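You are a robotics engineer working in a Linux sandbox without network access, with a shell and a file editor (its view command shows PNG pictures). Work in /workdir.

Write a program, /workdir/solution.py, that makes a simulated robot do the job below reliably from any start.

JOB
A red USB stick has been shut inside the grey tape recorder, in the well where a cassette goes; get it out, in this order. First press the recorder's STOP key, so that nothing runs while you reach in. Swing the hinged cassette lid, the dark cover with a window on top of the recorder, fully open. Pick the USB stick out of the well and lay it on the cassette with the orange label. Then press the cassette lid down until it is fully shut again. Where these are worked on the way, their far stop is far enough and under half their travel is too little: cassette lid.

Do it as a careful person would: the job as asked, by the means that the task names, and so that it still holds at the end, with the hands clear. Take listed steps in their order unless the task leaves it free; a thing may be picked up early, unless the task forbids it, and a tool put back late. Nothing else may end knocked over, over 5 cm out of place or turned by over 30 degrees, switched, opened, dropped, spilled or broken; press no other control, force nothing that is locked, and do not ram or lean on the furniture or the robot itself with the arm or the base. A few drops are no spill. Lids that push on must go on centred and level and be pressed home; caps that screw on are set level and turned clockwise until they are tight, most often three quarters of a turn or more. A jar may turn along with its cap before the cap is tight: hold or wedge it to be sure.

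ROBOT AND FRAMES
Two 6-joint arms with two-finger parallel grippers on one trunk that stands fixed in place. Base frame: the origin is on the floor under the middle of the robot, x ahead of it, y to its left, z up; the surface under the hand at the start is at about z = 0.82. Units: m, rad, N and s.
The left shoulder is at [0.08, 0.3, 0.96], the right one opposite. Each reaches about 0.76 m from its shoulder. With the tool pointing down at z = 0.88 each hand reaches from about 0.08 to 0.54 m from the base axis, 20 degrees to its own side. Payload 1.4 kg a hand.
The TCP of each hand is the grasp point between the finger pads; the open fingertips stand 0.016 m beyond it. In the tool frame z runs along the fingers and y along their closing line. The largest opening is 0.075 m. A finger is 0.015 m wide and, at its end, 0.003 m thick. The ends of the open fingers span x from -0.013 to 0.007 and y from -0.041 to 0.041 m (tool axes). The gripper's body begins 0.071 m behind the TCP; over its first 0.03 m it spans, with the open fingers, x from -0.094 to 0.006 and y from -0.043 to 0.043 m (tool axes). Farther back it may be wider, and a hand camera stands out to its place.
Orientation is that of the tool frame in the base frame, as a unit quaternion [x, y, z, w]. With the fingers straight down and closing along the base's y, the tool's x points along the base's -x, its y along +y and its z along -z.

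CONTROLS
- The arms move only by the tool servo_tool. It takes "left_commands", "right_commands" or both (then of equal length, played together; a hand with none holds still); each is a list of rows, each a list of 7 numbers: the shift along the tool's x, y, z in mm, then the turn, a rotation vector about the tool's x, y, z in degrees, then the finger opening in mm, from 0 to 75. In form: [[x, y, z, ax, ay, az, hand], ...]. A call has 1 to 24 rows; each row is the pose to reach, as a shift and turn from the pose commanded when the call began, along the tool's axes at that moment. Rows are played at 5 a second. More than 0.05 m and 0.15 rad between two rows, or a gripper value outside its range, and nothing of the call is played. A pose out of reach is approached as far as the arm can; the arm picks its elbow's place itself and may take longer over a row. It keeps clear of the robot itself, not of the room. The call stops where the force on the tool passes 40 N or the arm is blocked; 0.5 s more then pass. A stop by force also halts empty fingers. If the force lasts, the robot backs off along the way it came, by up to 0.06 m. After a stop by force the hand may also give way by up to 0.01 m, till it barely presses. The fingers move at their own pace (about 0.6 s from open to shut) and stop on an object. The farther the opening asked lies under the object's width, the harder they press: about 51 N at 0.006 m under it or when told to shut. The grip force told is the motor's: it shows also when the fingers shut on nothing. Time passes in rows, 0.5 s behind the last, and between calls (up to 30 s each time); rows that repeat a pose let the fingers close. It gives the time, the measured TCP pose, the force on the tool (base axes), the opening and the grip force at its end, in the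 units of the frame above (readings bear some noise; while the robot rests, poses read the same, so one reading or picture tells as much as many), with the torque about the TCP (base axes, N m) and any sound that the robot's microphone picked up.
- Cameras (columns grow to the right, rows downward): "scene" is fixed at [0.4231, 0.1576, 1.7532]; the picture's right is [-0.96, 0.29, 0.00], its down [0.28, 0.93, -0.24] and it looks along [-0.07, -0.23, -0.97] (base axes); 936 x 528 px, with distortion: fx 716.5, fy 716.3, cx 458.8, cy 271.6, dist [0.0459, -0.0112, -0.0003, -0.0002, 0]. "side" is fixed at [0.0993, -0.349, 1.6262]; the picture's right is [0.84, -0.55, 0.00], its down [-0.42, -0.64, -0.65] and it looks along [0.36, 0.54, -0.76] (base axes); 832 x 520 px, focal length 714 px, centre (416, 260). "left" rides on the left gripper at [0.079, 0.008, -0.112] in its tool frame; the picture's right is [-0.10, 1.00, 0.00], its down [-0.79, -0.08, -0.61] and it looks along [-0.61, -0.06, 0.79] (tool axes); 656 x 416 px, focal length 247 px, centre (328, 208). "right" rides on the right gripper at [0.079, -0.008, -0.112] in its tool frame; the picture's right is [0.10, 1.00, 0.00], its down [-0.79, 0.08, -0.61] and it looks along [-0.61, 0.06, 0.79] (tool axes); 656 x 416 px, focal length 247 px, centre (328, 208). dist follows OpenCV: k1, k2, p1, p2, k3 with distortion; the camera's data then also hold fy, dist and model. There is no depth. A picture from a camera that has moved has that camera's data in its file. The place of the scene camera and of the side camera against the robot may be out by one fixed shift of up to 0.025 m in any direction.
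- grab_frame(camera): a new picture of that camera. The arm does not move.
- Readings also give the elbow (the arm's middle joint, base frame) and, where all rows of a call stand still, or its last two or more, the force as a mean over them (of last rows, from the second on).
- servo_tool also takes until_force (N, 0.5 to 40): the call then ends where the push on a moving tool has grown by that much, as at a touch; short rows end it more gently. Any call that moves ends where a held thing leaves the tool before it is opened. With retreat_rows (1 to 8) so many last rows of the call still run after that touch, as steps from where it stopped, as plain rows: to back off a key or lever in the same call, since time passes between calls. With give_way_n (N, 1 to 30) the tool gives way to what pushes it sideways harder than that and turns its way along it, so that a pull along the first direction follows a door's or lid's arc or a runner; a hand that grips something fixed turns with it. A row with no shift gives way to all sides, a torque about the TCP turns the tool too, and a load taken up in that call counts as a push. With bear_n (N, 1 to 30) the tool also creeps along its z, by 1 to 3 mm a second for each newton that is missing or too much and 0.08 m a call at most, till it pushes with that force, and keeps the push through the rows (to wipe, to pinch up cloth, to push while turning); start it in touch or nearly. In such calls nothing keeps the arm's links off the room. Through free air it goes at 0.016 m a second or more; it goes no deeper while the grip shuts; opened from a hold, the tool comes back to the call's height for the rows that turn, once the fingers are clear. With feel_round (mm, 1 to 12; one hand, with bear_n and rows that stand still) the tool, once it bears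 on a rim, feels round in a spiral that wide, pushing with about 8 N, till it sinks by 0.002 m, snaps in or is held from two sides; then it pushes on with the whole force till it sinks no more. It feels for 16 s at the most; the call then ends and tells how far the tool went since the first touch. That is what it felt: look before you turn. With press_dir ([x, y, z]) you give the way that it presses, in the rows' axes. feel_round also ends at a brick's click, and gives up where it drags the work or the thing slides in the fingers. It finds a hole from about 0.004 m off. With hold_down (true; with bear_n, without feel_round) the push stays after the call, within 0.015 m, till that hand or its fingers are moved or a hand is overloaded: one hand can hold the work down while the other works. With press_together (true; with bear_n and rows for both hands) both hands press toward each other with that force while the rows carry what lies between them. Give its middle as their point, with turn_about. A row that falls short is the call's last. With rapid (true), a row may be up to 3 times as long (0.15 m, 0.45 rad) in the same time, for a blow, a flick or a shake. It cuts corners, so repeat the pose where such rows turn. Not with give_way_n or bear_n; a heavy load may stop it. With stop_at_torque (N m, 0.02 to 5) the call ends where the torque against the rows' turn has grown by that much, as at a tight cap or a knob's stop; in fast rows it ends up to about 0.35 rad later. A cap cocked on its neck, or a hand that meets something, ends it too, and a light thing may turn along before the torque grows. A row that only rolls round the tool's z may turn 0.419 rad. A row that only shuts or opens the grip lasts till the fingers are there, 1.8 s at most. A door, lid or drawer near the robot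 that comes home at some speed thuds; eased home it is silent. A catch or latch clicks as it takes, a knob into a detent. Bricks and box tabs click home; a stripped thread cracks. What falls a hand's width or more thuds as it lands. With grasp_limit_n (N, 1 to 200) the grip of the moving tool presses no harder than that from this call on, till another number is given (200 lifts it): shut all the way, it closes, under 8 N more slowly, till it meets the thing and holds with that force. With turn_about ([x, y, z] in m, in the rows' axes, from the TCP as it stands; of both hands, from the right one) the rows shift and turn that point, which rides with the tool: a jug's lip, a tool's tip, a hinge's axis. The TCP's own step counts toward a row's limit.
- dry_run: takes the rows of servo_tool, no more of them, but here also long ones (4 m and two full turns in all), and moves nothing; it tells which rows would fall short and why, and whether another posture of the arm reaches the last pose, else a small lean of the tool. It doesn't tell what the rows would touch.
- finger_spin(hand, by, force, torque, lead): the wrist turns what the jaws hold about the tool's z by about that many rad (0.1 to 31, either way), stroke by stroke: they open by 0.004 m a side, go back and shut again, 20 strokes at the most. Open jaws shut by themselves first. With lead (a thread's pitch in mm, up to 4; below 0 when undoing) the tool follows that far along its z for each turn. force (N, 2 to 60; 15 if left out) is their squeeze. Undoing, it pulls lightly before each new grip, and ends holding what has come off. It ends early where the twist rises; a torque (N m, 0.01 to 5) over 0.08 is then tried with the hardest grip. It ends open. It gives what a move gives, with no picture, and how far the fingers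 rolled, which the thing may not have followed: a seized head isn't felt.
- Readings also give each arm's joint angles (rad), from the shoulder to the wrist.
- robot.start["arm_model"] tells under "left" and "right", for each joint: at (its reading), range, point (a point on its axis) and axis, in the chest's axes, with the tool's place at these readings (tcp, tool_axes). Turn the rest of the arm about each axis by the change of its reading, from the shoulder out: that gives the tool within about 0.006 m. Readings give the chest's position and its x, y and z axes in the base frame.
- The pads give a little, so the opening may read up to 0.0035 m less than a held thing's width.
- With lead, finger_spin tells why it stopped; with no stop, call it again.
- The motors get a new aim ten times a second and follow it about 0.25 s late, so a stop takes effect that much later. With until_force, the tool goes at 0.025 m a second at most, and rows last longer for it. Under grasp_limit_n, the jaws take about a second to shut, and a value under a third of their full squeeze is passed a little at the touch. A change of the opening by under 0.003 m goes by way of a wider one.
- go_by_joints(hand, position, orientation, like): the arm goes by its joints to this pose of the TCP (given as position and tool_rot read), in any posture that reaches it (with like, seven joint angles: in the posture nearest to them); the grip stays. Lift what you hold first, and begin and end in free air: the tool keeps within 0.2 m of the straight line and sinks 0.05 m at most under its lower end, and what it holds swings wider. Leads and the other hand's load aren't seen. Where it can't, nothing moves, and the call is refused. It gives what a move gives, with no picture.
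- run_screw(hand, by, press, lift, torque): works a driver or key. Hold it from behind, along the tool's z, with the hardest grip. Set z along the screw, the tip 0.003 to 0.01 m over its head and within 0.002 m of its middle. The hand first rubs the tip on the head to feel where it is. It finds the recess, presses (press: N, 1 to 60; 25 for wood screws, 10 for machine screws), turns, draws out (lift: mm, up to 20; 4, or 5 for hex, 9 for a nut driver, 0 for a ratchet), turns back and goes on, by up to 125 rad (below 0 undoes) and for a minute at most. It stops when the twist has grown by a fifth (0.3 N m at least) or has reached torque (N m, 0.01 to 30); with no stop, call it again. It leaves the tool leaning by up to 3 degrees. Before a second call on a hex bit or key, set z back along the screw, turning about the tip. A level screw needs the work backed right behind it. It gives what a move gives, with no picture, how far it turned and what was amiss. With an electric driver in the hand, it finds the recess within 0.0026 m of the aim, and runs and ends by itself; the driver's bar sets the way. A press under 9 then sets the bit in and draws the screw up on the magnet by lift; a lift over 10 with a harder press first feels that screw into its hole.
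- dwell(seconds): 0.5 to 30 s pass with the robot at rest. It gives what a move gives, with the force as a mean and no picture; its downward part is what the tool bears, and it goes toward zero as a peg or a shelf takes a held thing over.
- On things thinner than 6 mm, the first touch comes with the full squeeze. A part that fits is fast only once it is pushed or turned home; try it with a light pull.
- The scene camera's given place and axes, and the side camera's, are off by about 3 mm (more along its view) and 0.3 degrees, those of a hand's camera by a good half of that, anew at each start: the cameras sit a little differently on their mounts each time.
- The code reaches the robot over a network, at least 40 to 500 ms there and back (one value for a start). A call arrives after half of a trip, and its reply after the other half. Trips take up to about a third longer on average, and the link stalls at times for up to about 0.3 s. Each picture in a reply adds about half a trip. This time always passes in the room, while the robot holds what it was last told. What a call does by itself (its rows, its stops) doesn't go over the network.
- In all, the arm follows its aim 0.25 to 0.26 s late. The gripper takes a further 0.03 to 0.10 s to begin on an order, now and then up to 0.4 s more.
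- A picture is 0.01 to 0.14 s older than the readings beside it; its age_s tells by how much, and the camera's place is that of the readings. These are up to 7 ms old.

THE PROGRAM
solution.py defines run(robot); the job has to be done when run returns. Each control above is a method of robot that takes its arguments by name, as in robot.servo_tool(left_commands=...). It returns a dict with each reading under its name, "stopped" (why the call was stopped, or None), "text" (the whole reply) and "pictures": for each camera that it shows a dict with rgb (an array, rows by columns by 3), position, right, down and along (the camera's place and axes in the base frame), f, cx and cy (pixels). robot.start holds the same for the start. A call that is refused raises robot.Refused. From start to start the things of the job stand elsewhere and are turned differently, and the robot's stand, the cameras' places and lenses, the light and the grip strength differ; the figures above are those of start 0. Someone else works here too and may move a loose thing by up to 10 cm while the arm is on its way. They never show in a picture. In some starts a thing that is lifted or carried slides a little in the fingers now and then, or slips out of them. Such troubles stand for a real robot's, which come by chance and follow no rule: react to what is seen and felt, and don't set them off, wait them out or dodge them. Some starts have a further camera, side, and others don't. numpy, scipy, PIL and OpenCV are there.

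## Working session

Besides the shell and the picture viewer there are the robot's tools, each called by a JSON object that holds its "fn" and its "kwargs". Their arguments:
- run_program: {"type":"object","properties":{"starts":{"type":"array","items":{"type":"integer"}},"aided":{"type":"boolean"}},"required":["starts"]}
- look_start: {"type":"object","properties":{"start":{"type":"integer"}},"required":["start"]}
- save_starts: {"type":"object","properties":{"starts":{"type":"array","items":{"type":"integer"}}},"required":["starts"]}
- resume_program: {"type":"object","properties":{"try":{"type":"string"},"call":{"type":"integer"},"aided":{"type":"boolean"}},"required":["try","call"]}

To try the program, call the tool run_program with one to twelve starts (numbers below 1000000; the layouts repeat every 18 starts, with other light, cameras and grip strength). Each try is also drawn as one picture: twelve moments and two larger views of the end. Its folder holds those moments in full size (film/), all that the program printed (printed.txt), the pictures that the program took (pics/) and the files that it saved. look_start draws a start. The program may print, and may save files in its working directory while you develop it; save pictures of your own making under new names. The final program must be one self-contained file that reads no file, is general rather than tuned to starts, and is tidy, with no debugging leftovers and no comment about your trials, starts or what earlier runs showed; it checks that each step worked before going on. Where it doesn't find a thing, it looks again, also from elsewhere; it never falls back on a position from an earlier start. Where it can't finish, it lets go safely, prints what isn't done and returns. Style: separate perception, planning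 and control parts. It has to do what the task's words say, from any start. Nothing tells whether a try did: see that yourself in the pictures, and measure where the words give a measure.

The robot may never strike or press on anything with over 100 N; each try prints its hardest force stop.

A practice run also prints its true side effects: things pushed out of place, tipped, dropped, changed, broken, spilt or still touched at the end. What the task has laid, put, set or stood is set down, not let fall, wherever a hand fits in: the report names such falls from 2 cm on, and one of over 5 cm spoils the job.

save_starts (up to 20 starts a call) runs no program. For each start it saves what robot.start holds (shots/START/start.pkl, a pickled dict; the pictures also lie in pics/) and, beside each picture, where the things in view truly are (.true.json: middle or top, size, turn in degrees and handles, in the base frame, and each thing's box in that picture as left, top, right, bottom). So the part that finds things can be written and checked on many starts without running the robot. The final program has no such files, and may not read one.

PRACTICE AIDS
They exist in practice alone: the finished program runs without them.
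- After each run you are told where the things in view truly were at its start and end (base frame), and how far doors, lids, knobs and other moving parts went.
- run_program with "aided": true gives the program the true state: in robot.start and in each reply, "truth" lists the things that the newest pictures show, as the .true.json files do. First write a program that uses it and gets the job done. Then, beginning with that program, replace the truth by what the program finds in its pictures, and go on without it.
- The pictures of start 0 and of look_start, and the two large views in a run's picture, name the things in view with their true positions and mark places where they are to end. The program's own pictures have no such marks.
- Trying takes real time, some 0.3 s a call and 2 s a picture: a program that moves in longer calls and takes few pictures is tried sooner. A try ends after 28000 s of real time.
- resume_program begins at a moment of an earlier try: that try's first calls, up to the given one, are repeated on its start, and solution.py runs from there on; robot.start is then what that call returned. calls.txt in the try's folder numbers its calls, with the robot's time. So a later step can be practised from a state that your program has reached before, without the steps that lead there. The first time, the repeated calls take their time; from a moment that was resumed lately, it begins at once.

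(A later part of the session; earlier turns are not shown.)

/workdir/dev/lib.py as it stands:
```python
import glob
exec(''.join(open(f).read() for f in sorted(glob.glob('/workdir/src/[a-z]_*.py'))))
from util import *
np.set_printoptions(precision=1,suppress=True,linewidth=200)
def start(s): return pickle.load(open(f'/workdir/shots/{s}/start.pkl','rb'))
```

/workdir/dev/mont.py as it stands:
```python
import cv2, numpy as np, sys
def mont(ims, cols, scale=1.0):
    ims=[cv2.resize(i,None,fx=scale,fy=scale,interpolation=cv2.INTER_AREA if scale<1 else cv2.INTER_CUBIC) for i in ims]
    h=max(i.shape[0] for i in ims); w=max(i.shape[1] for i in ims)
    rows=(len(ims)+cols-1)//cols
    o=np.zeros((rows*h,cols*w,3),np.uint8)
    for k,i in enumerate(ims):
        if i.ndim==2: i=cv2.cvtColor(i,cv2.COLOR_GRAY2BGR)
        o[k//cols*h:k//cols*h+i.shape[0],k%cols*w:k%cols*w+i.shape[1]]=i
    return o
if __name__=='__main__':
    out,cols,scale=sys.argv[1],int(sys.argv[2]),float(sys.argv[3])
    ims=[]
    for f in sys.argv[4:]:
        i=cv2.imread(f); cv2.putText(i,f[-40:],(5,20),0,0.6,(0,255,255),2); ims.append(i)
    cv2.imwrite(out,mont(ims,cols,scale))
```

```bash
cd /workdir && ls . dev src runs && cat dev/util.py && cat dev/t30.py && wc -l src/*
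```

```text
.:
dev
pics
runs
shots
solution.py
src
start0

dev:
ba.py
base.py
build.sh
cem.py
crop.py
exp.py
gm.py
kin.py
lib.py
logtail.py
m1.png
m2.png
mkset.py
mont.py
o1.txt
o2.txt
ov.py
s1.pkl
s2.pkl
sa.pkl
sb.pkl
sh.py
show.py
showc.py
src_v1
t1.py
t2.py
t20.py
t21.py
t22.py
t23.py
t24.py
t25.py
t26.py
t27.py
t28.py
t3.py
t30.py
t4.py
t5.py
t6.py
t7.py
t8.py
tab.py
trk.py
util.py

runs:
002_start1
003_start3
004_start0
005_start0
006_start19
006_start20
006_start21
006_start22
006_start23
006_start24
006_start25
006_start26
006_start29
006_start31
006_start34
006_start35

src:
a_geometry.py
b_shapes.py
c_perception.py
d_planning.py
e_control.py
f_job.py
import pickle,glob,cv2,numpy as np,json,functools
from mont import mont
@functools.lru_cache(4)
def load(n):
    """n: run number, or 'run_start'"""
    n=str(n)
    d=glob.glob('/workdir/runs/%03d_start%s'%(int(n.split('_')[0]),n.split('_')[1])) if '_' in n else glob.glob(f'/workdir/runs/{int(n):03d}_*')
    return pickle.load(open(d[0]+'/log.pkl','rb'))
def pics(n): return [e for e in load(n) if e['kind']=='pic']
def gam(rgb,g=0.65): return (255*(rgb[:,:,::-1]/255.)**g).astype(np.uint8).copy()
def zoom(rgb,x0,y0,x1,y1,s,step=20):
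    im=cv2.resize(gam(rgb)[y0:y1,x0:x1],None,fx=s,fy=s,interpolation=cv2.INTER_CUBIC)
    for x in range(-(-x0//step)*step,x1,step):
        X=int((x-x0+.5)*s); cv2.line(im,(X,0),(X,8),(0,255,255)); cv2.putText(im,str(x),(X-10,20),0,0.35,(0,255,255))
    for y in range(-(-y0//step)*step,y1,step):
        Y=int((y-y0+.5)*s); cv2.line(im,(0,Y),(8,Y),(0,255,255)); cv2.putText(im,str(y),(10,Y+4),0,0.35,(0,255,255))
    return im
def truth(s):
    T={}
    for f in glob.glob(f'shots/{s%18}/pics/*.true.json'):
        for t in json.load(open(f))['things']: T[t['name']]=t
    return T
from lib import *
import time,types
for s in range(18):
    T=truth(s); rb=types.SimpleNamespace(start=start(s)); pl=Workplace(rb)
    pl.table_views=[View(rb.start['pictures'][n]) for n in pl.camera_shifts]
    t0=time.time(); ok=[(bool(find_recorder(v,0)),bool(find_cassette(v))) for v in pl.table_views]; tf=time.time()-t0
    pl.recorder=pose((*T['tape recorder']['centre'][:2],.865)); c=T['orange cassette']; pl.cassette=pose((*c['centre'][:2],CASSETTE_Z),(0,0,c['yaw'])); pl.lid_angle=105
    stick=pl.recorder@pose((-.009,.0115,-.0077),(0,0,91)); O=pl.obstacles(); out=[]
    for err in(0,-5,5):
        for h in pl.hands: h.turn_error=pose(turn=(err*.5,err,0))[:3,:3]; h.held=None
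        pl.left.reading=plan_overview(pl.left,pl.recorder)
        tl=[round(np.degrees(np.arccos(-x[2,2]))) for x in(pl.left.reading,plan_key_press(pl.left,pl.recorder)[0],plan_lid_lift(pl.left,pl.recorder,0)[0],plan_lid_push(pl.left,pl.recorder,45)[0],plan_lid_shut(pl.left,pl.recorder,105)[0])]
        t0=time.time(); h=choose_hand(pl.hands,stick,pl.cassette,O); g=plan_grasp(h,stick,O); h.held=inv(g)@stick
        l=plan_lay(h,pl.cassette,O); d='%s t%.0f l%.0f'%(h.side[0],level_tilt(h),np.degrees(np.arcsin(g[2,1])))
        if l is None:
            sp=sorted(table_spots(O),key=lambda p:min(clutter(v,p) for v in pl.table_views)); l=plan_relay(h,pl.other(h),sp,O); d+=' RELAY %s'%(None if l is None else np.round(apply(l,FINGERTIP)[:2]*1000))
        else: d+=' lay%.0f'%np.degrees(np.arccos(-l[2,2]))
        out.append('%s %s %.1fs'%(','.join(map(str,tl)),d,time.time()-t0))
    print(s,all(sum(ok,())),'%.1fs'%tf,' | '.join(out))
print(apply(inv(pl.recorder),grip_point(stick,O))*1000)
   61 src/a_geometry.py
   91 src/b_shapes.py
  368 src/c_perception.py
  266 src/d_planning.py
  151 src/e_control.py
  370 src/f_job.py
 1307 total
```

```bash
cd /workdir && cat src/a_geometry.py src/b_shapes.py src/c_perception.py
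```

```text
"""Get the USB stick out of the tape recorder and lay it on the orange cassette.

The parts, in order: geometry, shapes of the things, perception, planning, control, the job.
Lengths are in metres and poses are 4 x 4 matrices, unless a comment says otherwise.
"""
import contextlib
import itertools
from collections import namedtuple

import cv2
import numpy as np
from scipy.optimize import least_squares
from scipy.spatial.transform import Rotation

# ======================================================================================
# Geometry
# ======================================================================================

MM = 0.001
UP = np.array([0.0, 0.0, 1.0])
inv = np.linalg.inv
norm = np.linalg.norm


def pose(position=(0, 0, 0), turn=(0, 0, 0)):
    """Pose from a position and a rotation vector in degrees."""
    matrix = np.eye(4)
    matrix[:3, :3] = Rotation.from_rotvec(turn, degrees=True).as_matrix()
    matrix[:3, 3] = position
    return matrix


def turn_of(matrix):
    """Rotation vector of a pose, in degrees."""
    return Rotation.from_matrix(matrix[:3, :3]).as_rotvec(degrees=True)


def yaw_of(matrix):
    return np.degrees(np.arctan2(matrix[1, 0], matrix[0, 0]))


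def apply(matrix, points):
    return np.asarray(points, float) @ matrix[:3, :3].T + matrix[:3, 3]


def shifted(matrix, shift):
    return pose(shift) @ matrix


def distance(a, b):
    return norm(a[:3, 3] - b[:3, 3])


def steps_between(a, b, step, turn_step=7.0):
    """Evenly spaced poses that lead from a (left out) to b."""
    change = inv(a) @ b
    turn = turn_of(change)
    count = int(np.ceil(max(1, distance(a, b) / step, norm(turn) / turn_step)))
    return [a @ pose(change[:3, 3] * k / count, turn * k / count) for k in range(1, count + 1)]


# ======================================================================================
# Shapes of the things
# ======================================================================================

Box = namedtuple("Box", "low high tone frame")
DARK, BACKGROUND, ORANGE, LIGHT = 0.0, 0.5, 0.6, 1.0
TABLE_Z = 0.82

# The recorder's frame lies in the middle of its top, with x from the keys to the speaker.
RECORDER_Z = TABLE_Z + 45 * MM
RECORD_KEY = np.array([-107, -51, 6]) * MM
STOP_KEY = np.array([-107, -17, 6]) * MM
HINGE = np.array([33, 0, 11]) * MM
LID_TRAVEL = 105.0

# Outline of a finger as its hand's camera sees it: tool x, outward from its pad, tool z.
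FINGER_OUTLINE = np.array([(-37.5, 0, -30.4), (-8, 0, 13.7), (4, 0, 15.9), (6.5, 1.9, 15.1),
                           (7.8, 6.3, -13.9), (12.4, 17.5, -54)]) * MM
FINGER_ROOT = np.array([(11, 23, -66), (-60, 23, -70), (-60, 0, -60)]) * MM
FINGER_PARTS = (FINGER_OUTLINE[:5], np.vstack([FINGER_OUTLINE[[0, 4, 5]], FINGER_ROOT]))
FINGERTIP = np.array([4, 0, 16]) * MM


def box(x, y, z, tone, frame=np.eye(4)):
    """A box from its spans in millimetres."""
    low, high = np.array([x, y, z], float).T * MM
    return Box(low, high, tone, frame)


def lid_frame(angle):
    """Carries points of the shut lid to where they are with the lid at this angle."""
    return pose(HINGE, (0, angle, 0)) @ pose(-HINGE)


def mirrored(x, y, z):
    """These spans and their mirror image in y."""
    return [(x, y, z), (x, (-y[1], -y[0]), z)]


def lid_boxes(angle):
    spans = [((-54.3, -42.6), (-17.7, 17.7), (6.9, 11.5)),  # tab
             ((-42.6, -39.6), (-59.6, 59.6), (0, 5.8)),
             ((-42.6, -15.2), (-59.6, 59.6), (5.8, 8.7)),
             ((22.2, 31), (-59.6, 59.6), (5.8, 8.7)),
             *mirrored((-15.2, 22.2), (40, 59.6), (5.8, 8.7)),
             *mirrored((-33, 31), (56.6, 59.4), (-0.9, 5.8))]
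    return [box(*span, DARK, lid_frame(angle)) for span in spans]


BODY_BOXES = [
    box((-130, 130), (-73.5, 73.5), (-44.2, -7.7), DARK),
    box((-130, -36.5), (-74.5, 74.5), (-7.7, 0), LIGHT),
    box((34.6, 130), (-74.5, 74.5), (-7.7, 0), LIGHT),
    *[box(*span, LIGHT) for span in mirrored((-36.5, 34.6), (53.3, 74.5), (-7.7, -2.7))],
    *[box(*span, DARK) for span in mirrored((-36.5, 34.6), (53.25, 53.3), (-7.7, -2.7))],
    *[box(*span, DARK) for span in mirrored((27, 38), (61.7, 69), (-2.7, 11.8))],  # hinges
    *[box((-118, -97), (y - 14.2, y + 14.2), (0, 5.9), DARK) for y in (-51, -17, 17, 51)],  # keys
    box((-74.8, -62.2), (-9.8, 49.8), (0, 1.2), DARK),  # display
]
FITTINGS = [box((-78, -58), (-62, -42), (0, 13), DARK),  # volume knob
            *[box(*span, LIGHT) for span in mirrored((-1, 5), (18, 24), (-7.7, 0))]]  # spindles

# The cassette's frame lies in the middle of its top, with x along its length.
CASSETTE_Z = TABLE_Z + 9.5 * MM
BAND_CENTRE = np.array([0, 2.2, 0]) * MM
CASSETTE_BOXES = [
    box((-50, 50), (-32, 32), (-9.5, 0), DARK),
    box((-46.5, 46.5), (-13, 27.3), (0, 0.02), LIGHT),
    box((-46.5, 46.5), (-8.9, 13.4), (0, 0.04), ORANGE),
    box((-30, 30), (-4, 10), (0, 0.06), DARK),
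]

# The stick's frame lies under the middle of its red body, with x along its length.
STICK_BODY = box((-22, 22), (-8.5, 8.5), (0.5, 8.5), DARK)
STICK_HULL = box((-36, 36), (-9, 9), (0, 9), DARK)


def corners_of(part):
    shares = np.mgrid[:2, :2, :2].reshape(3, -1).T
    return apply(part.frame, part.low + shares * (part.high - part.low))


def placed(boxes, frame):
    return [part._replace(frame=frame @ part.frame) for part in boxes]


def on_finger(points, opening, side):
    """Points of a finger in the tool frame; side is -1 or 1."""
    return points * (1, side, 1) + (0, side * opening / 2, 0)


# ======================================================================================
# Perception
# ======================================================================================

Fit = namedtuple("Fit", "pose share count")


def sample(image, pixels):
    """Values of an image at fractional pixels; zero outside of it."""
    shape = pixels.shape[:-1] + image.shape[2:]
    if not pixels.size:
        return np.zeros(shape, image.dtype)
    grid = np.ascontiguousarray(pixels, np.float32).reshape(-1, pixels.shape[-2], 2)
    return cv2.remap(image, grid, None, cv2.INTER_LINEAR).reshape(shape)


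class View:
    """An undistorted picture with its camera's pose in the base frame."""

    def __init__(self, picture, hand=None):
        self.hand = hand
        axes = np.c_[picture["right"], picture["down"], picture["along"]]
        self.pose = pose(picture["position"], turn_of(axes))
        self.focal = np.array([picture["f"], picture.get("fy", picture["f"])])
        self.centre = np.array([picture["cx"], picture["cy"]]) - 0.5
        self.rgb = np.ascontiguousarray(picture["rgb"])
        if picture.get("dist") is not None:
            lens = np.vstack([np.c_[np.diag(self.focal), self.centre], (0, 0, 1)])
            self.rgb = cv2.undistort(self.rgb, lens, np.array(picture["dist"], float))
        self.colour = cv2.GaussianBlur(self.rgb.astype(np.float32), (0, 0), 0.7)
        self.grey = self.colour[:, :, 1:].mean(2)
        self.free = np.ones(self.grey.shape, np.float32)
        self._blurs = {1: self.grey}

    def blurred(self, width):
        if width not in self._blurs:
            self._blurs[width] = cv2.GaussianBlur(self.grey, (0, 0), 0.6 * width)
        return self._blurs[width]

    def project(self, points):
        """Pixels of points that are given in the camera's frame."""
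        return points[..., :2] / np.maximum(points[..., 2:], 1e-3) * self.focal + self.centre

    def rays(self, pixels):
        flat = (np.asarray(pixels, float) - self.centre) / self.focal
        return np.concatenate([flat, np.ones_like(flat[..., :1])], -1)

    def pixels(self, points):
        """Pixels of points that are given in the base frame."""
        return self.project(apply(inv(self.pose), points))

    def on_level(self, pixels, height):
        """Where the rays through these pixels meet a level plane."""
        rays = self.rays(pixels) @ self.pose[:3, :3].T
        eye = self.pose[:3, 3]
        return eye + rays * (height - eye[2]) / np.minimum(rays[..., 2:], -1e-3)

    def edge_pixels(self, placing, points, directions):
        """Pixels and unit normals of edges of a thing whose pose in the camera is placing."""
        pixels = self.project(apply(placing, points))
        along = self.project(apply(placing, points + 1e-4 * directions)) - pixels
        return pixels, along[:, ::-1] * (-1, 1) / (norm(along, axis=1, keepdims=True) + 1e-12)

    def mask_gripper(self, mount, opening, held=None):
        """Leave out the pixels that show this camera's hand and the stick that it holds."""
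        body = np.array([(x, y, z) for x, z in ((8, -60), (-90, -60), (8, -110))
                         for y in (-60, 60)]) * MM
        fingers = [on_finger(part, opening, side) for side in (-1, 1) for part in FINGER_PARTS]
        stick = [] if held is None else [apply(held, corners_of(STICK_HULL))]
        for part in [body] + fingers + stick:
            corners = np.round(self.project(apply(inv(mount), part))).astype(np.int32)
            cv2.fillConvexPoly(self.free, cv2.convexHull(corners), 0)
        self.free = cv2.erode(self.free, np.ones((5, 5), np.uint8))


def calibrate_mount(views, mount, opening):
    """Refine a hand camera's pose in the tool frame from the outline of the open fingers."""
    logs = [np.log(cv2.GaussianBlur(view.colour, (0, 0), 0.7) + 8) for view in views]

    def strength(pixels, normals):
        total = 0
        for log in logs:
            step = sample(log, pixels + normals) - sample(log, pixels - normals)
            light = step.mean(-1, keepdims=True)
            total += np.sqrt(np.abs(light[..., 0]) + 2 * norm(step - light, axis=-1))
        return total

    def placing(change):
        return inv(mount) @ pose(change[:3] * MM, change[3:])

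    def misfit(change, targets, normals):
        pixels = views[0].project(apply(placing(change), points))
        return np.r_[((pixels - targets) * normals).sum(1), change / (6, 6, 6, 0.5, 0.5, 0.5)]

    points, directions = [], []
    for side in (-1, 1):
        corners = on_finger(FINGER_OUTLINE, opening, side)
        for a, b, count in zip(corners, corners[1:], (30, 5, 3, 20, 20)):
            points += [a + (b - a) * (k + 0.5) / count for k in range(count)]
            directions += [b - a] * count
    points, directions = np.array(points), np.array(directions)

    change = np.zeros(6)
    for reach in (None, 3, 2, 1.5):
        targets, normals = views[0].edge_pixels(placing(change), points, directions)
        if reach is None:
            shifts = np.mgrid[-13:14, -13:14].reshape(2, -1).T
            for finger in np.split(np.arange(len(points)), 2):
                score = strength(targets[finger] + shifts[:, None], normals[finger]).mean(1)
                targets[finger] += shifts[score.argmax()]
        else:
            offsets = np.linspace(-reach, reach, 31)
            score = strength(targets + offsets[:, None, None] * normals, normals)
            targets += offsets[score.argmax(0), None] * normals
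        change = least_squares(misfit, change, loss="cauchy" if reach else "linear", f_scale=0.6,
                               args=(targets, normals)).x
    return inv(placing(change))


def cast(boxes, origin, rays):
    """Depth and tone of the first box that each ray meets."""
    depth = np.full(len(rays), np.inf)
    tone = np.full(len(rays), BACKGROUND)
    for part in boxes:
        start, way = apply(inv(part.frame), origin), (rays @ part.frame[:3, :3]).T + 1e-12
        a, b = (part.low - start)[:, None] / way, (part.high - start)[:, None] / way
        near, far = np.minimum(a, b).max(0), np.maximum(a, b).min(0)
        hit = (near < far) & (near > 0) & (near < depth)
        depth[hit], tone[hit] = near[hit], part.tone
    return depth, tone


def box_edges(boxes, step=3 * MM):
    """Points along all edges of the boxes, and the edges' directions."""
    points, directions = [], []
    for part in boxes:
        size = part.high - part.low
        for axis in range(3):
            count = int(size[axis] / step)
            shares = [np.roll(((k + 0.5) / count, u, v), axis)
                      for u in (0, 1) for v in (0, 1) for k in range(count)]
            points.append(apply(part.frame, part.low + np.reshape(shares, (-1, 3)) * size))
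            directions.append(np.tile(part.frame[:3, axis], (len(shares), 1)))
    return np.vstack(points), np.vstack(directions)


def visible_edges(view, boxes, placing, edges):
    """The edge points that part two tones in this view: points, pixels, normals to the light."""
    pixels, normals = view.edge_pixels(placing, *edges)
    depth = apply(placing, edges[0])[:, 2]
    inside = (depth > 0.03) & (sample(view.free, pixels) > 0.99)
    points, pixels, normals, depth = (a[inside] for a in (edges[0], pixels, normals, depth))
    across = pixels + np.array([-2, -0.1, 0.1, 2])[:, None, None] * normals
    rays = view.rays(across).reshape(-1, 3) @ placing[:3, :3]
    met, tone = (a.reshape(4, -1) for a in cast(boxes, inv(placing)[:3, 3], rays))
    keep = ((met[1:3].min(0) > depth - 2 * MM) & (tone[0] == tone[1]) & (tone[2] == tone[3])
            & (tone[1] != tone[2]))
    normals = normals * np.sign(tone[2] - tone[1])[:, None]
    return points[keep], pixels[keep], normals[keep]



def seek_edges(view, pixels, normals, reach):
    """Offsets along the normals to the nearest clear dark-to-light step, and where one is.

    The wider the reach, the more the picture is blurred, so that lettering doesn't mislead.
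    """
    stride = max(1, reach // 4)
    steps = np.arange(-(reach // stride) - 2, reach // stride + 3)
    lines = pixels[:, None] + stride * steps[:, None] * normals[:, None]
    sideways = stride * (normals[:, ::-1] * (-1, 1))[:, None]
    profile = sum(sample(view.blurred(stride), lines + k * sideways) for k in (-1, 0, 1)) / 3
    free = sample(view.free, lines) > 0.99
    slope = profile[:, 2:] - profile[:, :-2]
    contrast = (slope / (profile[:, 2:] + profile[:, :-2] + 10))[:, 1:-1]
    peak = ((slope[:, 1:-1] >= slope[:, 2:]) & (slope[:, 1:-1] > slope[:, :-2])
            & (contrast > 0.04) & free[:, 4:] & free[:, :-4])
    score = peak * np.minimum(contrast, 0.4) * np.exp(-0.5 * (steps[2:-2] / steps[-3]) ** 2)
    rows, best = np.arange(len(pixels)), score.argmax(1)
    a, b, c = (slope[rows, best + k] for k in range(3))
    fraction = np.clip(0.5 * (a - c) / np.minimum(a - 2 * b + c, -1e-6), -0.5, 0.5)
    return stride * (steps[best + 2] + fraction), score[rows, best] > 0


def fit_boxes(view, boxes, guess, slack, hiding=()):
    """Move a thing's pose from a guess, off by up to slack, till its edges lie on the picture's.

    The boxes in hiding only cover the others.
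    """
    edges = box_edges(boxes)
    first = placing = inv(view.pose) @ guess
    prior = np.repeat([1 / slack, 1 / 4.0], 3)
    widest = np.clip(view.focal[0] * slack / norm(placing[:3, 3]), 4, 40)
    for reach in np.geomspace(widest, 2.01, 5 + int(widest / 7)).astype(int):
        points, pixels, normals = visible_edges(view, [*boxes, *hiding], placing, edges)
        if len(points) < 20:
            return Fit(guess, 0.0, 0)
        offsets, found = seek_edges(view, pixels, normals, reach)
        targets = pixels + offsets[:, None] * normals
        pivot = pose(apply(placing, points.mean(0)))
        for tolerance in np.array([0.5, 0.5, 0.25, 0.25, 0.25]) * reach:
            seen = apply(placing, points)
            misfit = ((targets - view.project(seen)) * normals).sum(1)
            weight = found / (1 + (misfit / tolerance) ** 2) / reach
            slope = normals * view.focal / seen[:, 2:]
            slope = np.c_[slope, -(slope * seen[:, :2]).sum(1) / seen[:, 2]]
            slope = np.c_[slope, np.radians(np.cross(seen - pivot[:3, 3], slope))]
            back = inv(pivot) @ first @ inv(placing) @ pivot
            change = np.linalg.lstsq(
                np.r_[slope * weight[:, None], np.diag(prior)],
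                np.r_[misfit * weight, prior * np.r_[back[:3, 3], turn_of(back)]], rcond=None)[0]
            placing = pivot @ pose(change[:3], change[3:]) @ inv(pivot) @ placing
    good = found & (np.abs(misfit) < 1)
    return Fit(view.pose @ placing, good.mean(), int(good.sum()))


def colour_masks(view):
    """Masks of the red and of the orange pixels."""
    red, green, blue = np.moveaxis(np.log(view.colour + 4), -1, 0)
    warm, yellow = red - green, green - blue
    usable = (view.free > 0) & (view.colour[:, :, 0] > 35)
    return (usable & (warm > 0.55) & (yellow < 0.55 * warm),
            usable & (warm > 0.3) & (yellow > 0.9 * warm) & (warm + yellow > 1.05))


def blobs(view, mask, height, areas, gap=5):
    """Outlines of the mask's patches, laid on a level plane, whose area lies within areas."""
    closed = cv2.morphologyEx(mask.astype(np.uint8), cv2.MORPH_CLOSE, np.ones((gap, gap), np.uint8))
    for contour in cv2.findContours(closed, cv2.RETR_EXTERNAL, cv2.CHAIN_APPROX_SIMPLE)[0]:
        outline = view.on_level(cv2.convexHull(contour)[:, 0], height)
        if areas[0] < cv2.contourArea(outline[:, :2].astype(np.float32)) < areas[1]:
            yield outline


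def outline_shape(outline):
    """Middle, direction of the long axis (degrees) and length and width of a level outline."""
    m = cv2.moments(cv2.convexHull((outline[:, :2] / MM).astype(np.float32)))
    spreads, axes = np.linalg.eigh(np.array([[m["mu20"], m["mu11"]], [m["mu11"], m["mu02"]]]))
    middle = np.array([m["m10"] / m["m00"] * MM, m["m01"] / m["m00"] * MM, outline[0, 2]])
    size = np.sqrt(12 * np.abs(spreads[::-1]) / m["m00"]) * MM
    return middle, np.degrees(np.arctan2(axes[1, 1], axes[0, 1])), size


def best_guesses(view, boxes, guesses, count):
    """Those guesses of a thing's pose where the picture is most like the tones of its top."""
    half = np.max([part.high for part in boxes], 0) * 1.1
    grid = np.mgrid[-1:1:56j, -1:1:34j, 0:1].reshape(3, -1).T * half
    depth, tones = cast(boxes, 10 * UP, grid / 10 - UP)
    grid[:, 2] = np.where(np.isfinite(depth), 10 - depth, 0)
    light = np.log(view.grey + 4)

    def likeness(guess):
        pixels = view.pixels(apply(guess, grid))
        shown = sample(view.free, pixels) > 0.99
        if shown.mean() < 0.25:
            return -1.0
        a, b = (x[shown] - x[shown].mean() for x in (sample(light, pixels), tones))
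        return a @ b / (norm(a) * norm(b) + 1e-9) * shown.mean() ** 0.25

    return sorted(guesses, key=likeness, reverse=True)[:count]


def best_fit(fits, least_share, least_count):
    """The best of these fits, or None; takes no more of them once one is beyond doubt."""
    fair = []
    for fit in fits:
        if fit.share >= least_share and fit.count >= least_count:
            fair.append(fit)
        if fit.share > 0.68 and fit.count > 2 * least_count:
            break
    return max(fair, key=lambda fit: fit.share * fit.count, default=None)


def levelled(view, seen, height):
    """The level pose at this height that looks like the pose seen."""
    middle, back, front = view.on_level(
        view.pixels(apply(seen, [(0, 0, 0), (-0.05, 0, 0), (0.05, 0, 0)])), height)
    return pose(middle, (0, 0, np.degrees(np.arctan2(*(front - back)[1::-1]))))


def find_recorder(view, lid_angle, expected=None):
    """The recorder's fit: near the expected pose, or else around any patch like its red key."""
    lid = lid_boxes(lid_angle)

    def guesses():
        if expected is not None:
            yield expected, 8 * MM
            for aside in (0, -13 * MM, 13 * MM):
                yield expected @ pose((0, aside, 0)), 25 * MM
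        keys = blobs(view, colour_masks(view)[0], RECORDER_Z + RECORD_KEY[2], (1.5e-4, 16e-4))
        around_keys = [pose(outline_shape(key)[0], (0, 0, yaw)) @ pose(-RECORD_KEY)
                       for key in keys for yaw in range(0, 360, 3)]
        yield from itertools.product(best_guesses(view, BODY_BOXES + lid, around_keys, 3),
                                     (12 * MM, 25 * MM))

    return best_fit((fit_boxes(view, BODY_BOXES, *guess, lid) for guess in guesses()), 0.5, 80)


def find_cassette(view, expected=None):
    """The orange cassette's fit: near the expected pose, or else around any orange patch."""
    orange = colour_masks(view)[1]
    band = np.array([(x, y, 0) for x in range(-44, 45, 4) for y in (-6.5, -2, 2.5, 7, 11.5)
                     if abs(x) > 30 or abs(y - 2.5) > 8]) * MM

    def guesses():
        if expected is not None:
            yield from itertools.product([expected], (6 * MM, 16 * MM))
        middles = [outline_shape(patch)[0] for patch in blobs(view, orange, CASSETTE_Z, (1e-4, 40e-4))]
        around_patches = [pose(middle, (0, 0, yaw)) @ pose((along, 0, 0) - BAND_CENTRE)
                          for middle in middles for yaw in range(0, 360, 6)
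                          for along in np.linspace(-38, 38, 9) * MM]
        yield from itertools.product(best_guesses(view, CASSETTE_BOXES, around_patches, 4),
                                     (6 * MM, 12 * MM))

    def is_orange(fit):
        pixels = view.pixels(apply(fit.pose, band))
        return sample(orange.astype(np.float32), pixels).sum() > 0.2 * sample(view.free, pixels).sum()

    fits = (fit_boxes(view, CASSETTE_BOXES, *guess) for guess in guesses())
    return best_fit(filter(is_orange, fits), 0.45, 80)


def measure_lid(view, recorder):
    """The lid's angle in degrees, or None where its edges aren't seen."""
    placing = inv(view.pose) @ recorder

    def support(angle, reach):
        lid = lid_boxes(angle)
        _, pixels, normals = visible_edges(view, BODY_BOXES + lid, placing, box_edges(lid, 4 * MM))
        offsets, found = seek_edges(view, pixels, normals, 2 * reach)
        return (found / (1 + (offsets / reach) ** 2)).sum() / (len(pixels) + 20)

    rough = max(np.arange(0, LID_TRAVEL + 1, 2.5), key=lambda angle: support(angle, 2))
    angles = np.unique(np.clip(rough + np.arange(-3, 3.1, 0.5), 0, LID_TRAVEL))
    shares = [support(angle, 1) for angle in angles]
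    return float(angles[np.argmax(shares)]) if max(shares) > 0.25 else None


def find_sticks(view, supports):
    """Poses of the red things of the stick's size that lie on the table or on these boxes."""
    eye, half = view.pose[:3, 3], STICK_BODY.high[2] / 2
    sticks = []
    for patch in blobs(view, colour_masks(view)[0], TABLE_Z, (2e-4, 80e-4)):
        pixels = view.pixels(patch)
        ray = outline_shape(patch)[0] - eye
        met = cast(supports, eye - half * UP, ray[None])[0][0]
        floor = max(TABLE_Z, eye[2] - half + min(met, 2) * ray[2])
        middle, yaw, size = outline_shape(view.on_level(pixels, floor + half))
        stick = pose(middle - half * UP, (0, 0, yaw))
        for _ in range(4):
            drawn = view.pixels(apply(stick, corners_of(STICK_BODY)))
            drawn_middle, drawn_yaw, drawn_size = outline_shape(view.on_level(drawn, floor + half))
            turn = (yaw - drawn_yaw + 90) % 180 - 90
            stick = shifted(stick, middle - drawn_middle) @ pose(turn=(0, 0, turn))
        if np.all(np.abs(size / drawn_size - 1) < (0.22, 0.35)):
            sticks.append(stick)
    return sticks


def clutter(view, point):
    """How far the table around a point is from looking plain."""
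    around = np.mgrid[-50:51:2, -50:51:2, 0:1].squeeze().T * MM
    pixels = view.pixels(point + around)
    patch = np.log(sample(view.colour, pixels) + 8)
    detail = norm(patch - cv2.GaussianBlur(patch, (0, 0), 4), axis=2)
    return np.percentile(detail, 99) + 10 * (1 - sample(view.free, pixels).mean())
```

```bash
cd /workdir && cat src/d_planning.py src/e_control.py
```

```text
# ======================================================================================
# Planning
# ======================================================================================

WIDE, ASTRIDE_TAB, ASTRIDE_STICK = 75 * MM, 58 * MM, 32 * MM  # openings of the gripper
HOVER = 25 * MM
CARRY = 38 * MM
LID_LIFTED = 48.0
STICK_TILT = 30.0
ELBOW, LEAST_BEND = 3, 0.55  # a straighter elbow (rad) makes the readings unreliable


class Unfinished(Exception):
    """The job can't go on."""


class ArmModel:
    """Kinematics of one arm, to tell which tool poses it reaches."""

    def __init__(self, start, side):
        model = start["arm_model"][side]
        chest = pose(start["chest position"], turn_of(np.array(start["chest axes"]).T))
        self.rest = np.array(model["at"])
        self.points = apply(chest, model["point"])
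        self.axes = np.array(model["axis"]) @ chest[:3, :3].T
        self.tool = chest @ pose(model["tcp"], turn_of(np.array(model["tool_axes"]).T))
        self.range = np.array(model["range"])
        self.range[ELBOW, 0] = LEAST_BEND
        self.shoulder = self.points[0]

    def forward(self, angles):
        """The tool's pose, and a point and the direction of each joint's axis."""
        turns = Rotation.from_rotvec(self.axes * (angles - self.rest)[:, None]).as_matrix()
        chain, points, axes = np.eye(4), [], []
        for point, axis, turn in zip(self.points, self.axes, turns):
            points.append(apply(chain, point))
            axes.append(chain[:3, :3] @ axis)
            chain = chain @ np.vstack([np.c_[turn, point - turn @ point], (0, 0, 0, 1)])
        return chain @ self.tool, np.array(points), np.array(axes)

    def reaches(self, target, margin):
        """Whether the arm gets there with every joint margin (rad) short of its limits."""
        low, high = self.range.T
        room = np.minimum(margin, (high - low) / 2)
        angles = self.rest.copy()
        for _ in range(20):
            tool, points, axes = self.forward(angles)
            error = np.r_[(target - tool)[:3, 3], 0.2 * np.radians(turn_of(target @ inv(tool)))]
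            if norm(error) < 3e-4:
                return True
            slope = np.c_[np.cross(axes, tool[:3, 3] - points), 0.2 * axes]
            change = slope @ np.linalg.solve(slope.T @ slope + 1e-4 * np.eye(6), error)
            change *= min(1, 0.4 / np.abs(change).max())
            angles = np.clip(angles + change, low + room, high - room)
        return False


def tool_pose(point, heading=0.0, tilt=0.0, roll=0.0, at=FINGERTIP):
    """The tool pose that has the tool's point `at` on `point`.

    The fingers point down, are rolled about the vertical, and lean by tilt towards heading.
    """
    return (pose(point, (0, 0, heading)) @ pose(turn=(0, -tilt, 0)) @ pose(turn=(0, 0, roll))
            @ pose(turn=(0, 180, 0)) @ pose(-np.asarray(at)))


def filled(corners, step=12 * MM):
    """Points along all lines between these corners."""
    return np.vstack([np.linspace(a, b, 2 + int(norm(b - a) / step))
                      for a, b in itertools.combinations(corners, 2)])


def hand_hull(mount, opening, with_tips):
    """Points that fill the gripper and its camera, in the tool frame."""
    camera = corners_of(box((-16, 16), (-16, 16), (-28, 6), DARK, mount))
    stalk = np.array([mount[:3, 3], (0, 0, -0.11)])
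    body = corners_of(box((-94, 6), (-43, 43), (-110, -71), DARK))
    fingers = [on_finger(part, opening, side) for side in (-1, 1) for part in FINGER_PARTS]
    points = np.vstack([filled(part) for part in (camera, stalk, body, *fingers)])
    points = points[np.unique(np.round(points / (3 * MM)), axis=0, return_index=True)[1]]
    return points if with_tips else points[points[:, 2] < -25 * MM]


def gap(points, boxes):
    """The least distance from these points to one of the boxes."""
    gaps = [np.inf]
    for part in boxes:
        local = apply(inv(part.frame), points)
        gaps.append(norm(local - np.clip(local, part.low, part.high), axis=1).min())
    return min(gaps)


def clearance(points, obstacles):
    return min(points[:, 2].min() - TABLE_Z, gap(points, obstacles))


def plan_route(hand, hull, goal, obstacles):
    """Waypoints of a low route to the goal that keeps the hull off the obstacles, or None."""
    def at_height(tool, height):
        return shifted(tool, UP * (height - tool[2, 3]))

    start = hand.pose
    routes = [[goal]]
    for height in max(start[2, 3], goal[2, 3]) + np.arange(0, 0.13, 0.02):
        routes += [[at_height(start, height), goal], [at_height(goal, height), goal],
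                   [at_height(start, height), at_height(goal, height), goal]]
    at_ends = min(clearance(apply(tool, hull), obstacles) for tool in (start, goal))
    for room, route in itertools.product(np.minimum((16 * MM, 8 * MM), at_ends - MM), routes):
        path = [tool for a, b in zip([start] + route, route) for tool in steps_between(a, b, 15 * MM)]
        if (all(clearance(apply(tool, hull), obstacles) > room for tool in path)
                and all(hand.reaches(tool, 0.0) for tool in path[::-2])):
            return route
    return None


def least_tilted(hand, poses_for, least):
    """The poses that poses_for(tilt) gives for the smallest tilt at which all are in reach."""
    for tilt in np.arange(least, 56, 2.5):
        poses = poses_for(tilt)
        if all(hand.reaches(tool) for tool in poses):
            return poses
    raise Unfinished("the recorder is out of reach")


def plan_overview(hand, recorder):
    """Where the hand's camera sees the keys, the well and the lid at any angle."""
    return least_tilted(hand, lambda tilt: [recorder @ tool_pose((-0.075, 0, 0.085), 0, tilt)], 25)[0]


def plan_key_press(hand, recorder):
    """The pose above the STOP key and the one on it."""
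    return least_tilted(hand, lambda tilt: [recorder @ tool_pose(STOP_KEY + UP * height, 0, tilt)
                                           for height in (HOVER, 0)], 10)


def plan_lid_lift(hand, recorder, angle):
    """The pose above the lid's tab, then those that pinch its sides and raise it half-way."""
    tab, pad = np.array([-50.5, 0, 9]) * MM, np.array([0, 0, 12.5]) * MM

    def poses_for(tilt):
        arc = [recorder @ tool_pose(apply(lid_frame(a), tab), 0, tilt, at=pad)
               for a in np.linspace(angle, LID_LIFTED, 11)]
        return [shifted(arc[0], UP * HOVER)] + arc

    return least_tilted(hand, poses_for, 25)


def plan_lid_push(hand, recorder, angle):
    """The pose before the half-open lid, then those that push its rim on to the far stop."""
    rim, finger = np.array([-42, 0, 1]) * MM, np.array([-14.5, 0, 4]) * MM

    def poses_for(tilt):
        arc = [tool_pose(apply(lid_frame(a), rim), 0, tilt, at=finger)
               for a in np.linspace(angle, LID_TRAVEL, 13)]
        return [recorder @ tool for tool in [shifted(arc[0], (-0.025, 0, 0))] + arc]

    return least_tilted(hand, poses_for, 37.5)


def plan_lid_shut(hand, recorder, angle):
    """Poses that reach over the lid's rim, draw it forward and end on top of the shut lid."""
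    rim, corner = np.array([-42, 0, 9.3]) * MM, np.array([6.5, 0, 15]) * MM

    def poses_for(most):
        def behind(a, shift=(0, 0, 0)):
            tilt = most - 12 * (1 - a / LID_TRAVEL) ** 2
            slope = np.radians(min(a, 90 - tilt))
            overlap = (11 + 6 * a / LID_TRAVEL) * MM * np.array([np.cos(slope), 0, -np.sin(slope)])
            return recorder @ tool_pose(apply(lid_frame(a), rim) + overlap + shift, 0, tilt, at=corner)

        gap = 7 * MM * lid_frame(angle)[:3, 2]
        return ([behind(angle, (-0.045, 0, 0.038)), behind(angle, (-0.007, 0, 0.032)),
                 behind(angle, gap)] + [behind(a) for a in np.arange(angle, 6, -6)] + [behind(0)])

    return least_tilted(hand, poses_for, 35)


def workable(hand, tool, obstacles):
    """Whether the hand can come down to this pose from above, touching only with its tips."""
    return (clearance(apply(tool, hand.upper_hull), obstacles) > 7 * MM
            and hand.reaches(shifted(tool, UP * HOVER)) and hand.reaches(tool)
            and hand.reaches(shifted(tool, UP * 2 * HOVER), 0.02))


def grip_point(stick, obstacles):
    """The point under the stick around which the fingertips have the most room to shut."""
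    half = ASTRIDE_STICK / 2 / MM
    swept = np.array([(x, side * y, 5.5) for x in range(-9, 10, 3) for side in (-1, 1)
                      for y in (half - 4, half, half + 3)]) * MM

    def merit(shift):
        room = clearance(apply(stick, swept + shift), obstacles)
        return min(room, 5 * MM) - np.abs(shift) @ (0.1, 0.4, 0)

    shifts = np.array(list(itertools.product(range(-14, 15, 2), range(-5, 6), [0]))) * MM
    return apply(stick, max(shifts, key=merit))


def plan_grasp(hand, stick, obstacles, most_lean=24):
    """The pose that takes the stick across its width, leaning aside as little as can be; or None."""
    point = grip_point(stick, obstacles)
    outward = point - hand.arm.shoulder
    lean_axis = stick[:3, 0] * np.copysign(1, np.cross(outward, UP) @ stick[:3, 0])
    heading = yaw_of(stick) + (0 if stick[:3, 0] @ outward > 0 else 180)
    leans = sorted(range(most_lean, -most_lean - 1, -2), key=lambda lean: abs(lean - 1))
    tilts = STICK_TILT + np.array([0, 7, -10, 14, -20, -30])
    for lean, about, tilt in itertools.product(leans, (0, 180), tilts):
        tool = pose(point, lean * lean_axis) @ tool_pose((0, 0, 0), heading + about, tilt)
        if workable(hand, tool, obstacles):
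            return tool
    return None


def level_tilt(hand):
    """The tool's tilt at which the stick in its fingers lies level."""
    if hand.held is None:
        return STICK_TILT
    return np.degrees(np.arctan2(-hand.held[0, 2], -hand.held[2, 2]))


def plan_lay(hand, cassette, obstacles):
    """The pose that lays the stick on the cassette, level and along it if it can be; or None."""
    middle = cassette[:3, 3]
    outward = np.degrees(np.arctan2(*(middle - hand.arm.shoulder)[1::-1]))

    def cost(choice):
        swing, slant = choice
        askew = abs((outward + swing - yaw_of(cassette) + 90) % 180 - 90)
        return abs(slant) + 0.05 * askew + 0.03 * abs(swing)

    for swing, slant in sorted(itertools.product(range(-60, 61, 15), range(-12, 13, 3)), key=cost):
        tool = tool_pose(middle, outward + swing, level_tilt(hand) + slant)
        if workable(hand, tool, obstacles):
            return tool
    return None


def table_spots(obstacles):
    """Points of the table that lie between the obstacles and well clear of them."""
    corners = np.vstack([corners_of(part) for part in obstacles])[:, :2].astype(np.float32)
    outline = cv2.convexHull(corners)
    lines = [np.arange(low, high, 15 * MM) for low, high in zip(corners.min(0), corners.max(0))]
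    spots = [np.array([x, y, TABLE_Z]) for x, y in itertools.product(*lines)
             if cv2.pointPolygonTest(outline, (float(x), float(y)), False) > 0]
    return [spot for spot in spots if gap(spot[None], obstacles) > 55 * MM]


def plan_relay(giver, taker, spots, obstacles):
    """The pose that lays the stick on the first of the spots that both hands reach, or None."""
    for slant, spot in itertools.product((0, 10), spots):
        tool = tool_pose(spot, 0, level_tilt(giver) + slant)
        if workable(taker, tool, obstacles) and workable(giver, tool, obstacles):
            return tool
    return None


def choose_hand(hands, stick, cassette, obstacles):
    """The hand to take the stick: if it can be, one that also reaches the cassette."""
    hands = sorted(hands, key=lambda hand: (plan_lay(hand, cassette, obstacles) is None,
                                            distance(hand.pose, stick)))
    for most_lean, hand in itertools.product((6, 12, 24), hands):
        if plan_grasp(hand, stick, obstacles, most_lean) is not None:
            return hand
    raise Unfinished("no hand can take the stick where it lies")


# ======================================================================================
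# Control
# ======================================================================================


class Slipped(Exception):
    """The stick has left the fingers."""


class Hand:
    """One arm with its camera. Its poses are the readings less the error last seen in them."""

    def __init__(self, robot, side):
        self.robot, self.side = robot, side
        self.arm = ArmModel(robot.start, side)
        self.height_error, self.turn_error = 0.0, np.eye(3)
        self._read(robot.start)
        self.command, self.grip = self.reading, self.opening
        self.parking = shifted(self.reading, (-0.07, 0 if side == "left" else -0.1, 0.08))
        self.open_views = [View(robot.start["pictures"][side])]
        self.given_mount = self.mount = inv(self.reading) @ self.open_views[0].pose
        self.upper_hull = hand_hull(self.mount, ASTRIDE_STICK, with_tips=False)
        self.held = None  # the stick's pose in the tool frame
        self.taken_at = None  # the tool's pose when it took the stick
        self.clicks = 0

    def _read(self, reply):
        turn = Rotation.from_quat(reply[self.side + "_tool_rot"]).as_rotvec(degrees=True)
        self.reading = pose(reply[self.side + "_position"], turn)
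        self.opening = reply[self.side + "_opening"]

    def _as_read(self, true):
        read = shifted(true, -UP * self.height_error)
        read[:3, :3] = self.turn_error.T @ read[:3, :3]
        return read

    @property
    def pose(self):
        true = shifted(self.reading, UP * self.height_error)
        true[:3, :3] = self.turn_error @ true[:3, :3]
        return true

    @property
    def parked(self):
        return distance(self.pose, self.parking) < 25 * MM

    def reaches(self, tool, margin=0.13):
        return self.arm.reaches(tool, margin) and self.arm.reaches(self._as_read(tool), margin)

    def hull(self, opening):
        points = hand_hull(self.mount, opening, with_tips=True)
        if self.held is None:
            return points
        return np.vstack([points, apply(self.held, filled(corners_of(STICK_HULL)))])

    def look(self):
        """A view from the hand's camera, taken once the arm is at rest."""
        for _ in range(3):
            before = self.reading
            reply = self.robot.grab_frame(camera=self.side)
            self._read(reply)
            if distance(before, self.reading) < 2.5 * MM:
                break
            self._read(self.robot.dwell(seconds=0.5))
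        view = View(reply["pictures"][self.side], self)
        if self.opening > WIDE - MM and len(self.open_views) < 5:
            self.open_views.append(view)
            self.mount = calibrate_mount(self.open_views, self.given_mount, WIDE)
        view.pose = self.pose @ self.mount
        view.mask_gripper(self.mount, self.opening, self.held)
        return view

    def anchor(self, view, seen, height, yaw):
        """Learn the readings' error from a thing that lies level at this height and yaw.

        Corrects the view's pose too, and gives the thing's pose.
        """
        thing = pose((*seen[:2, 3], height), (0, 0, yaw))
        true = thing @ inv(seen) @ self.pose
        self.height_error = true[2, 3] - self.reading[2, 3]
        self.turn_error = true[:3, :3] @ self.reading[:3, :3].T
        view.pose = self.pose @ self.mount
        return shifted(thing, (self.pose - true)[:3, 3])

    def play(self, commands, grip=None, **options):
        """Send commanded poses as rows."""
        self.grip = float(np.clip(self.grip if grip is None else grip, 0, WIDE))
        for first in range(0, len(commands), 24):
            batch = commands[first:first + 24]
            rows = [np.r_[change[:3, 3] / MM, turn_of(change), round(self.grip / MM, 2)].tolist()
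                    for change in inv(self.command) @ np.array(batch)]
            reply = self.robot.servo_tool(**{self.side + "_commands": rows}, **options)
            self._read(reply)
            self.clicks += "click" in str(reply.get("heard"))
            cut_short = reply["stopped"] or "out of reach" in reply["text"]
            self.command = self.reading if cut_short else batch[-1]
            if self.held is not None and (self.opening < 4 * MM or "left the tool" in reply["text"]):
                self.held = None
                raise Slipped
            if cut_short:
                break

    def follow(self, targets, grip=None, step=25 * MM):
        commands = [self.command]
        for target in targets:
            commands += steps_between(commands[-1], self._as_read(target), step)
        self.play(commands[1:], grip)

    def nudge(self, shift):
        self.play(steps_between(self.command, shifted(self.command, shift), 6 * MM))

    def set_grip(self, opening, force=30):
        self.play([self.command], opening, grasp_limit_n=force)

    def settle(self, target, tolerance=1.2 * MM, tries=6):
        """Lead the command past the joints' friction till the tool is at the target."""
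        for _ in range(tries):
            error = (target - self.pose)[:3, 3]
            lead = (self.command - self.reading)[:3, 3]
            if norm(error) < tolerance or lead @ error > 14 * MM * norm(error):
                break
            self.nudge(0.8 * error)

    def touch_down(self, target, early=7 * MM, late=5 * MM):
        """Sink towards the target in small steps till the tool stalls; tells whether it did.

        A touch is looked for from `early` above the target to `late` below it.
        """
        step = 2 * MM
        above = shifted(target, UP * (early + step))
        if self.pose[2, 3] > above[2, 3]:
            self.settle(above, 2 * MM, 4)
        heights = [self.pose[2, 3]]
        while heights[-1] > target[2, 3] - late and len(heights) < 40:
            self.nudge((*np.clip(0.5 * (target - self.pose)[:2, 3], -step, step), -step))
            heights.append(self.pose[2, 3])
            pressing = self.reading[2, 3] - self.command[2, 3] > 7 * MM
            if len(heights) > 3 and heights[-4] - heights[-1] < step and pressing:
                return True
        return False

    def ease_off(self):
        """Raise the command till the tool just begins to follow, so that it presses no more."""
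        height = self.reading[2, 3]
        self.nudge(UP * max(height - self.command[2, 3] - 4 * MM, MM))
        for _ in range(6):
            if self.reading[2, 3] > height + 0.5 * MM:
                break
            self.nudge(UP * 2 * MM)
```

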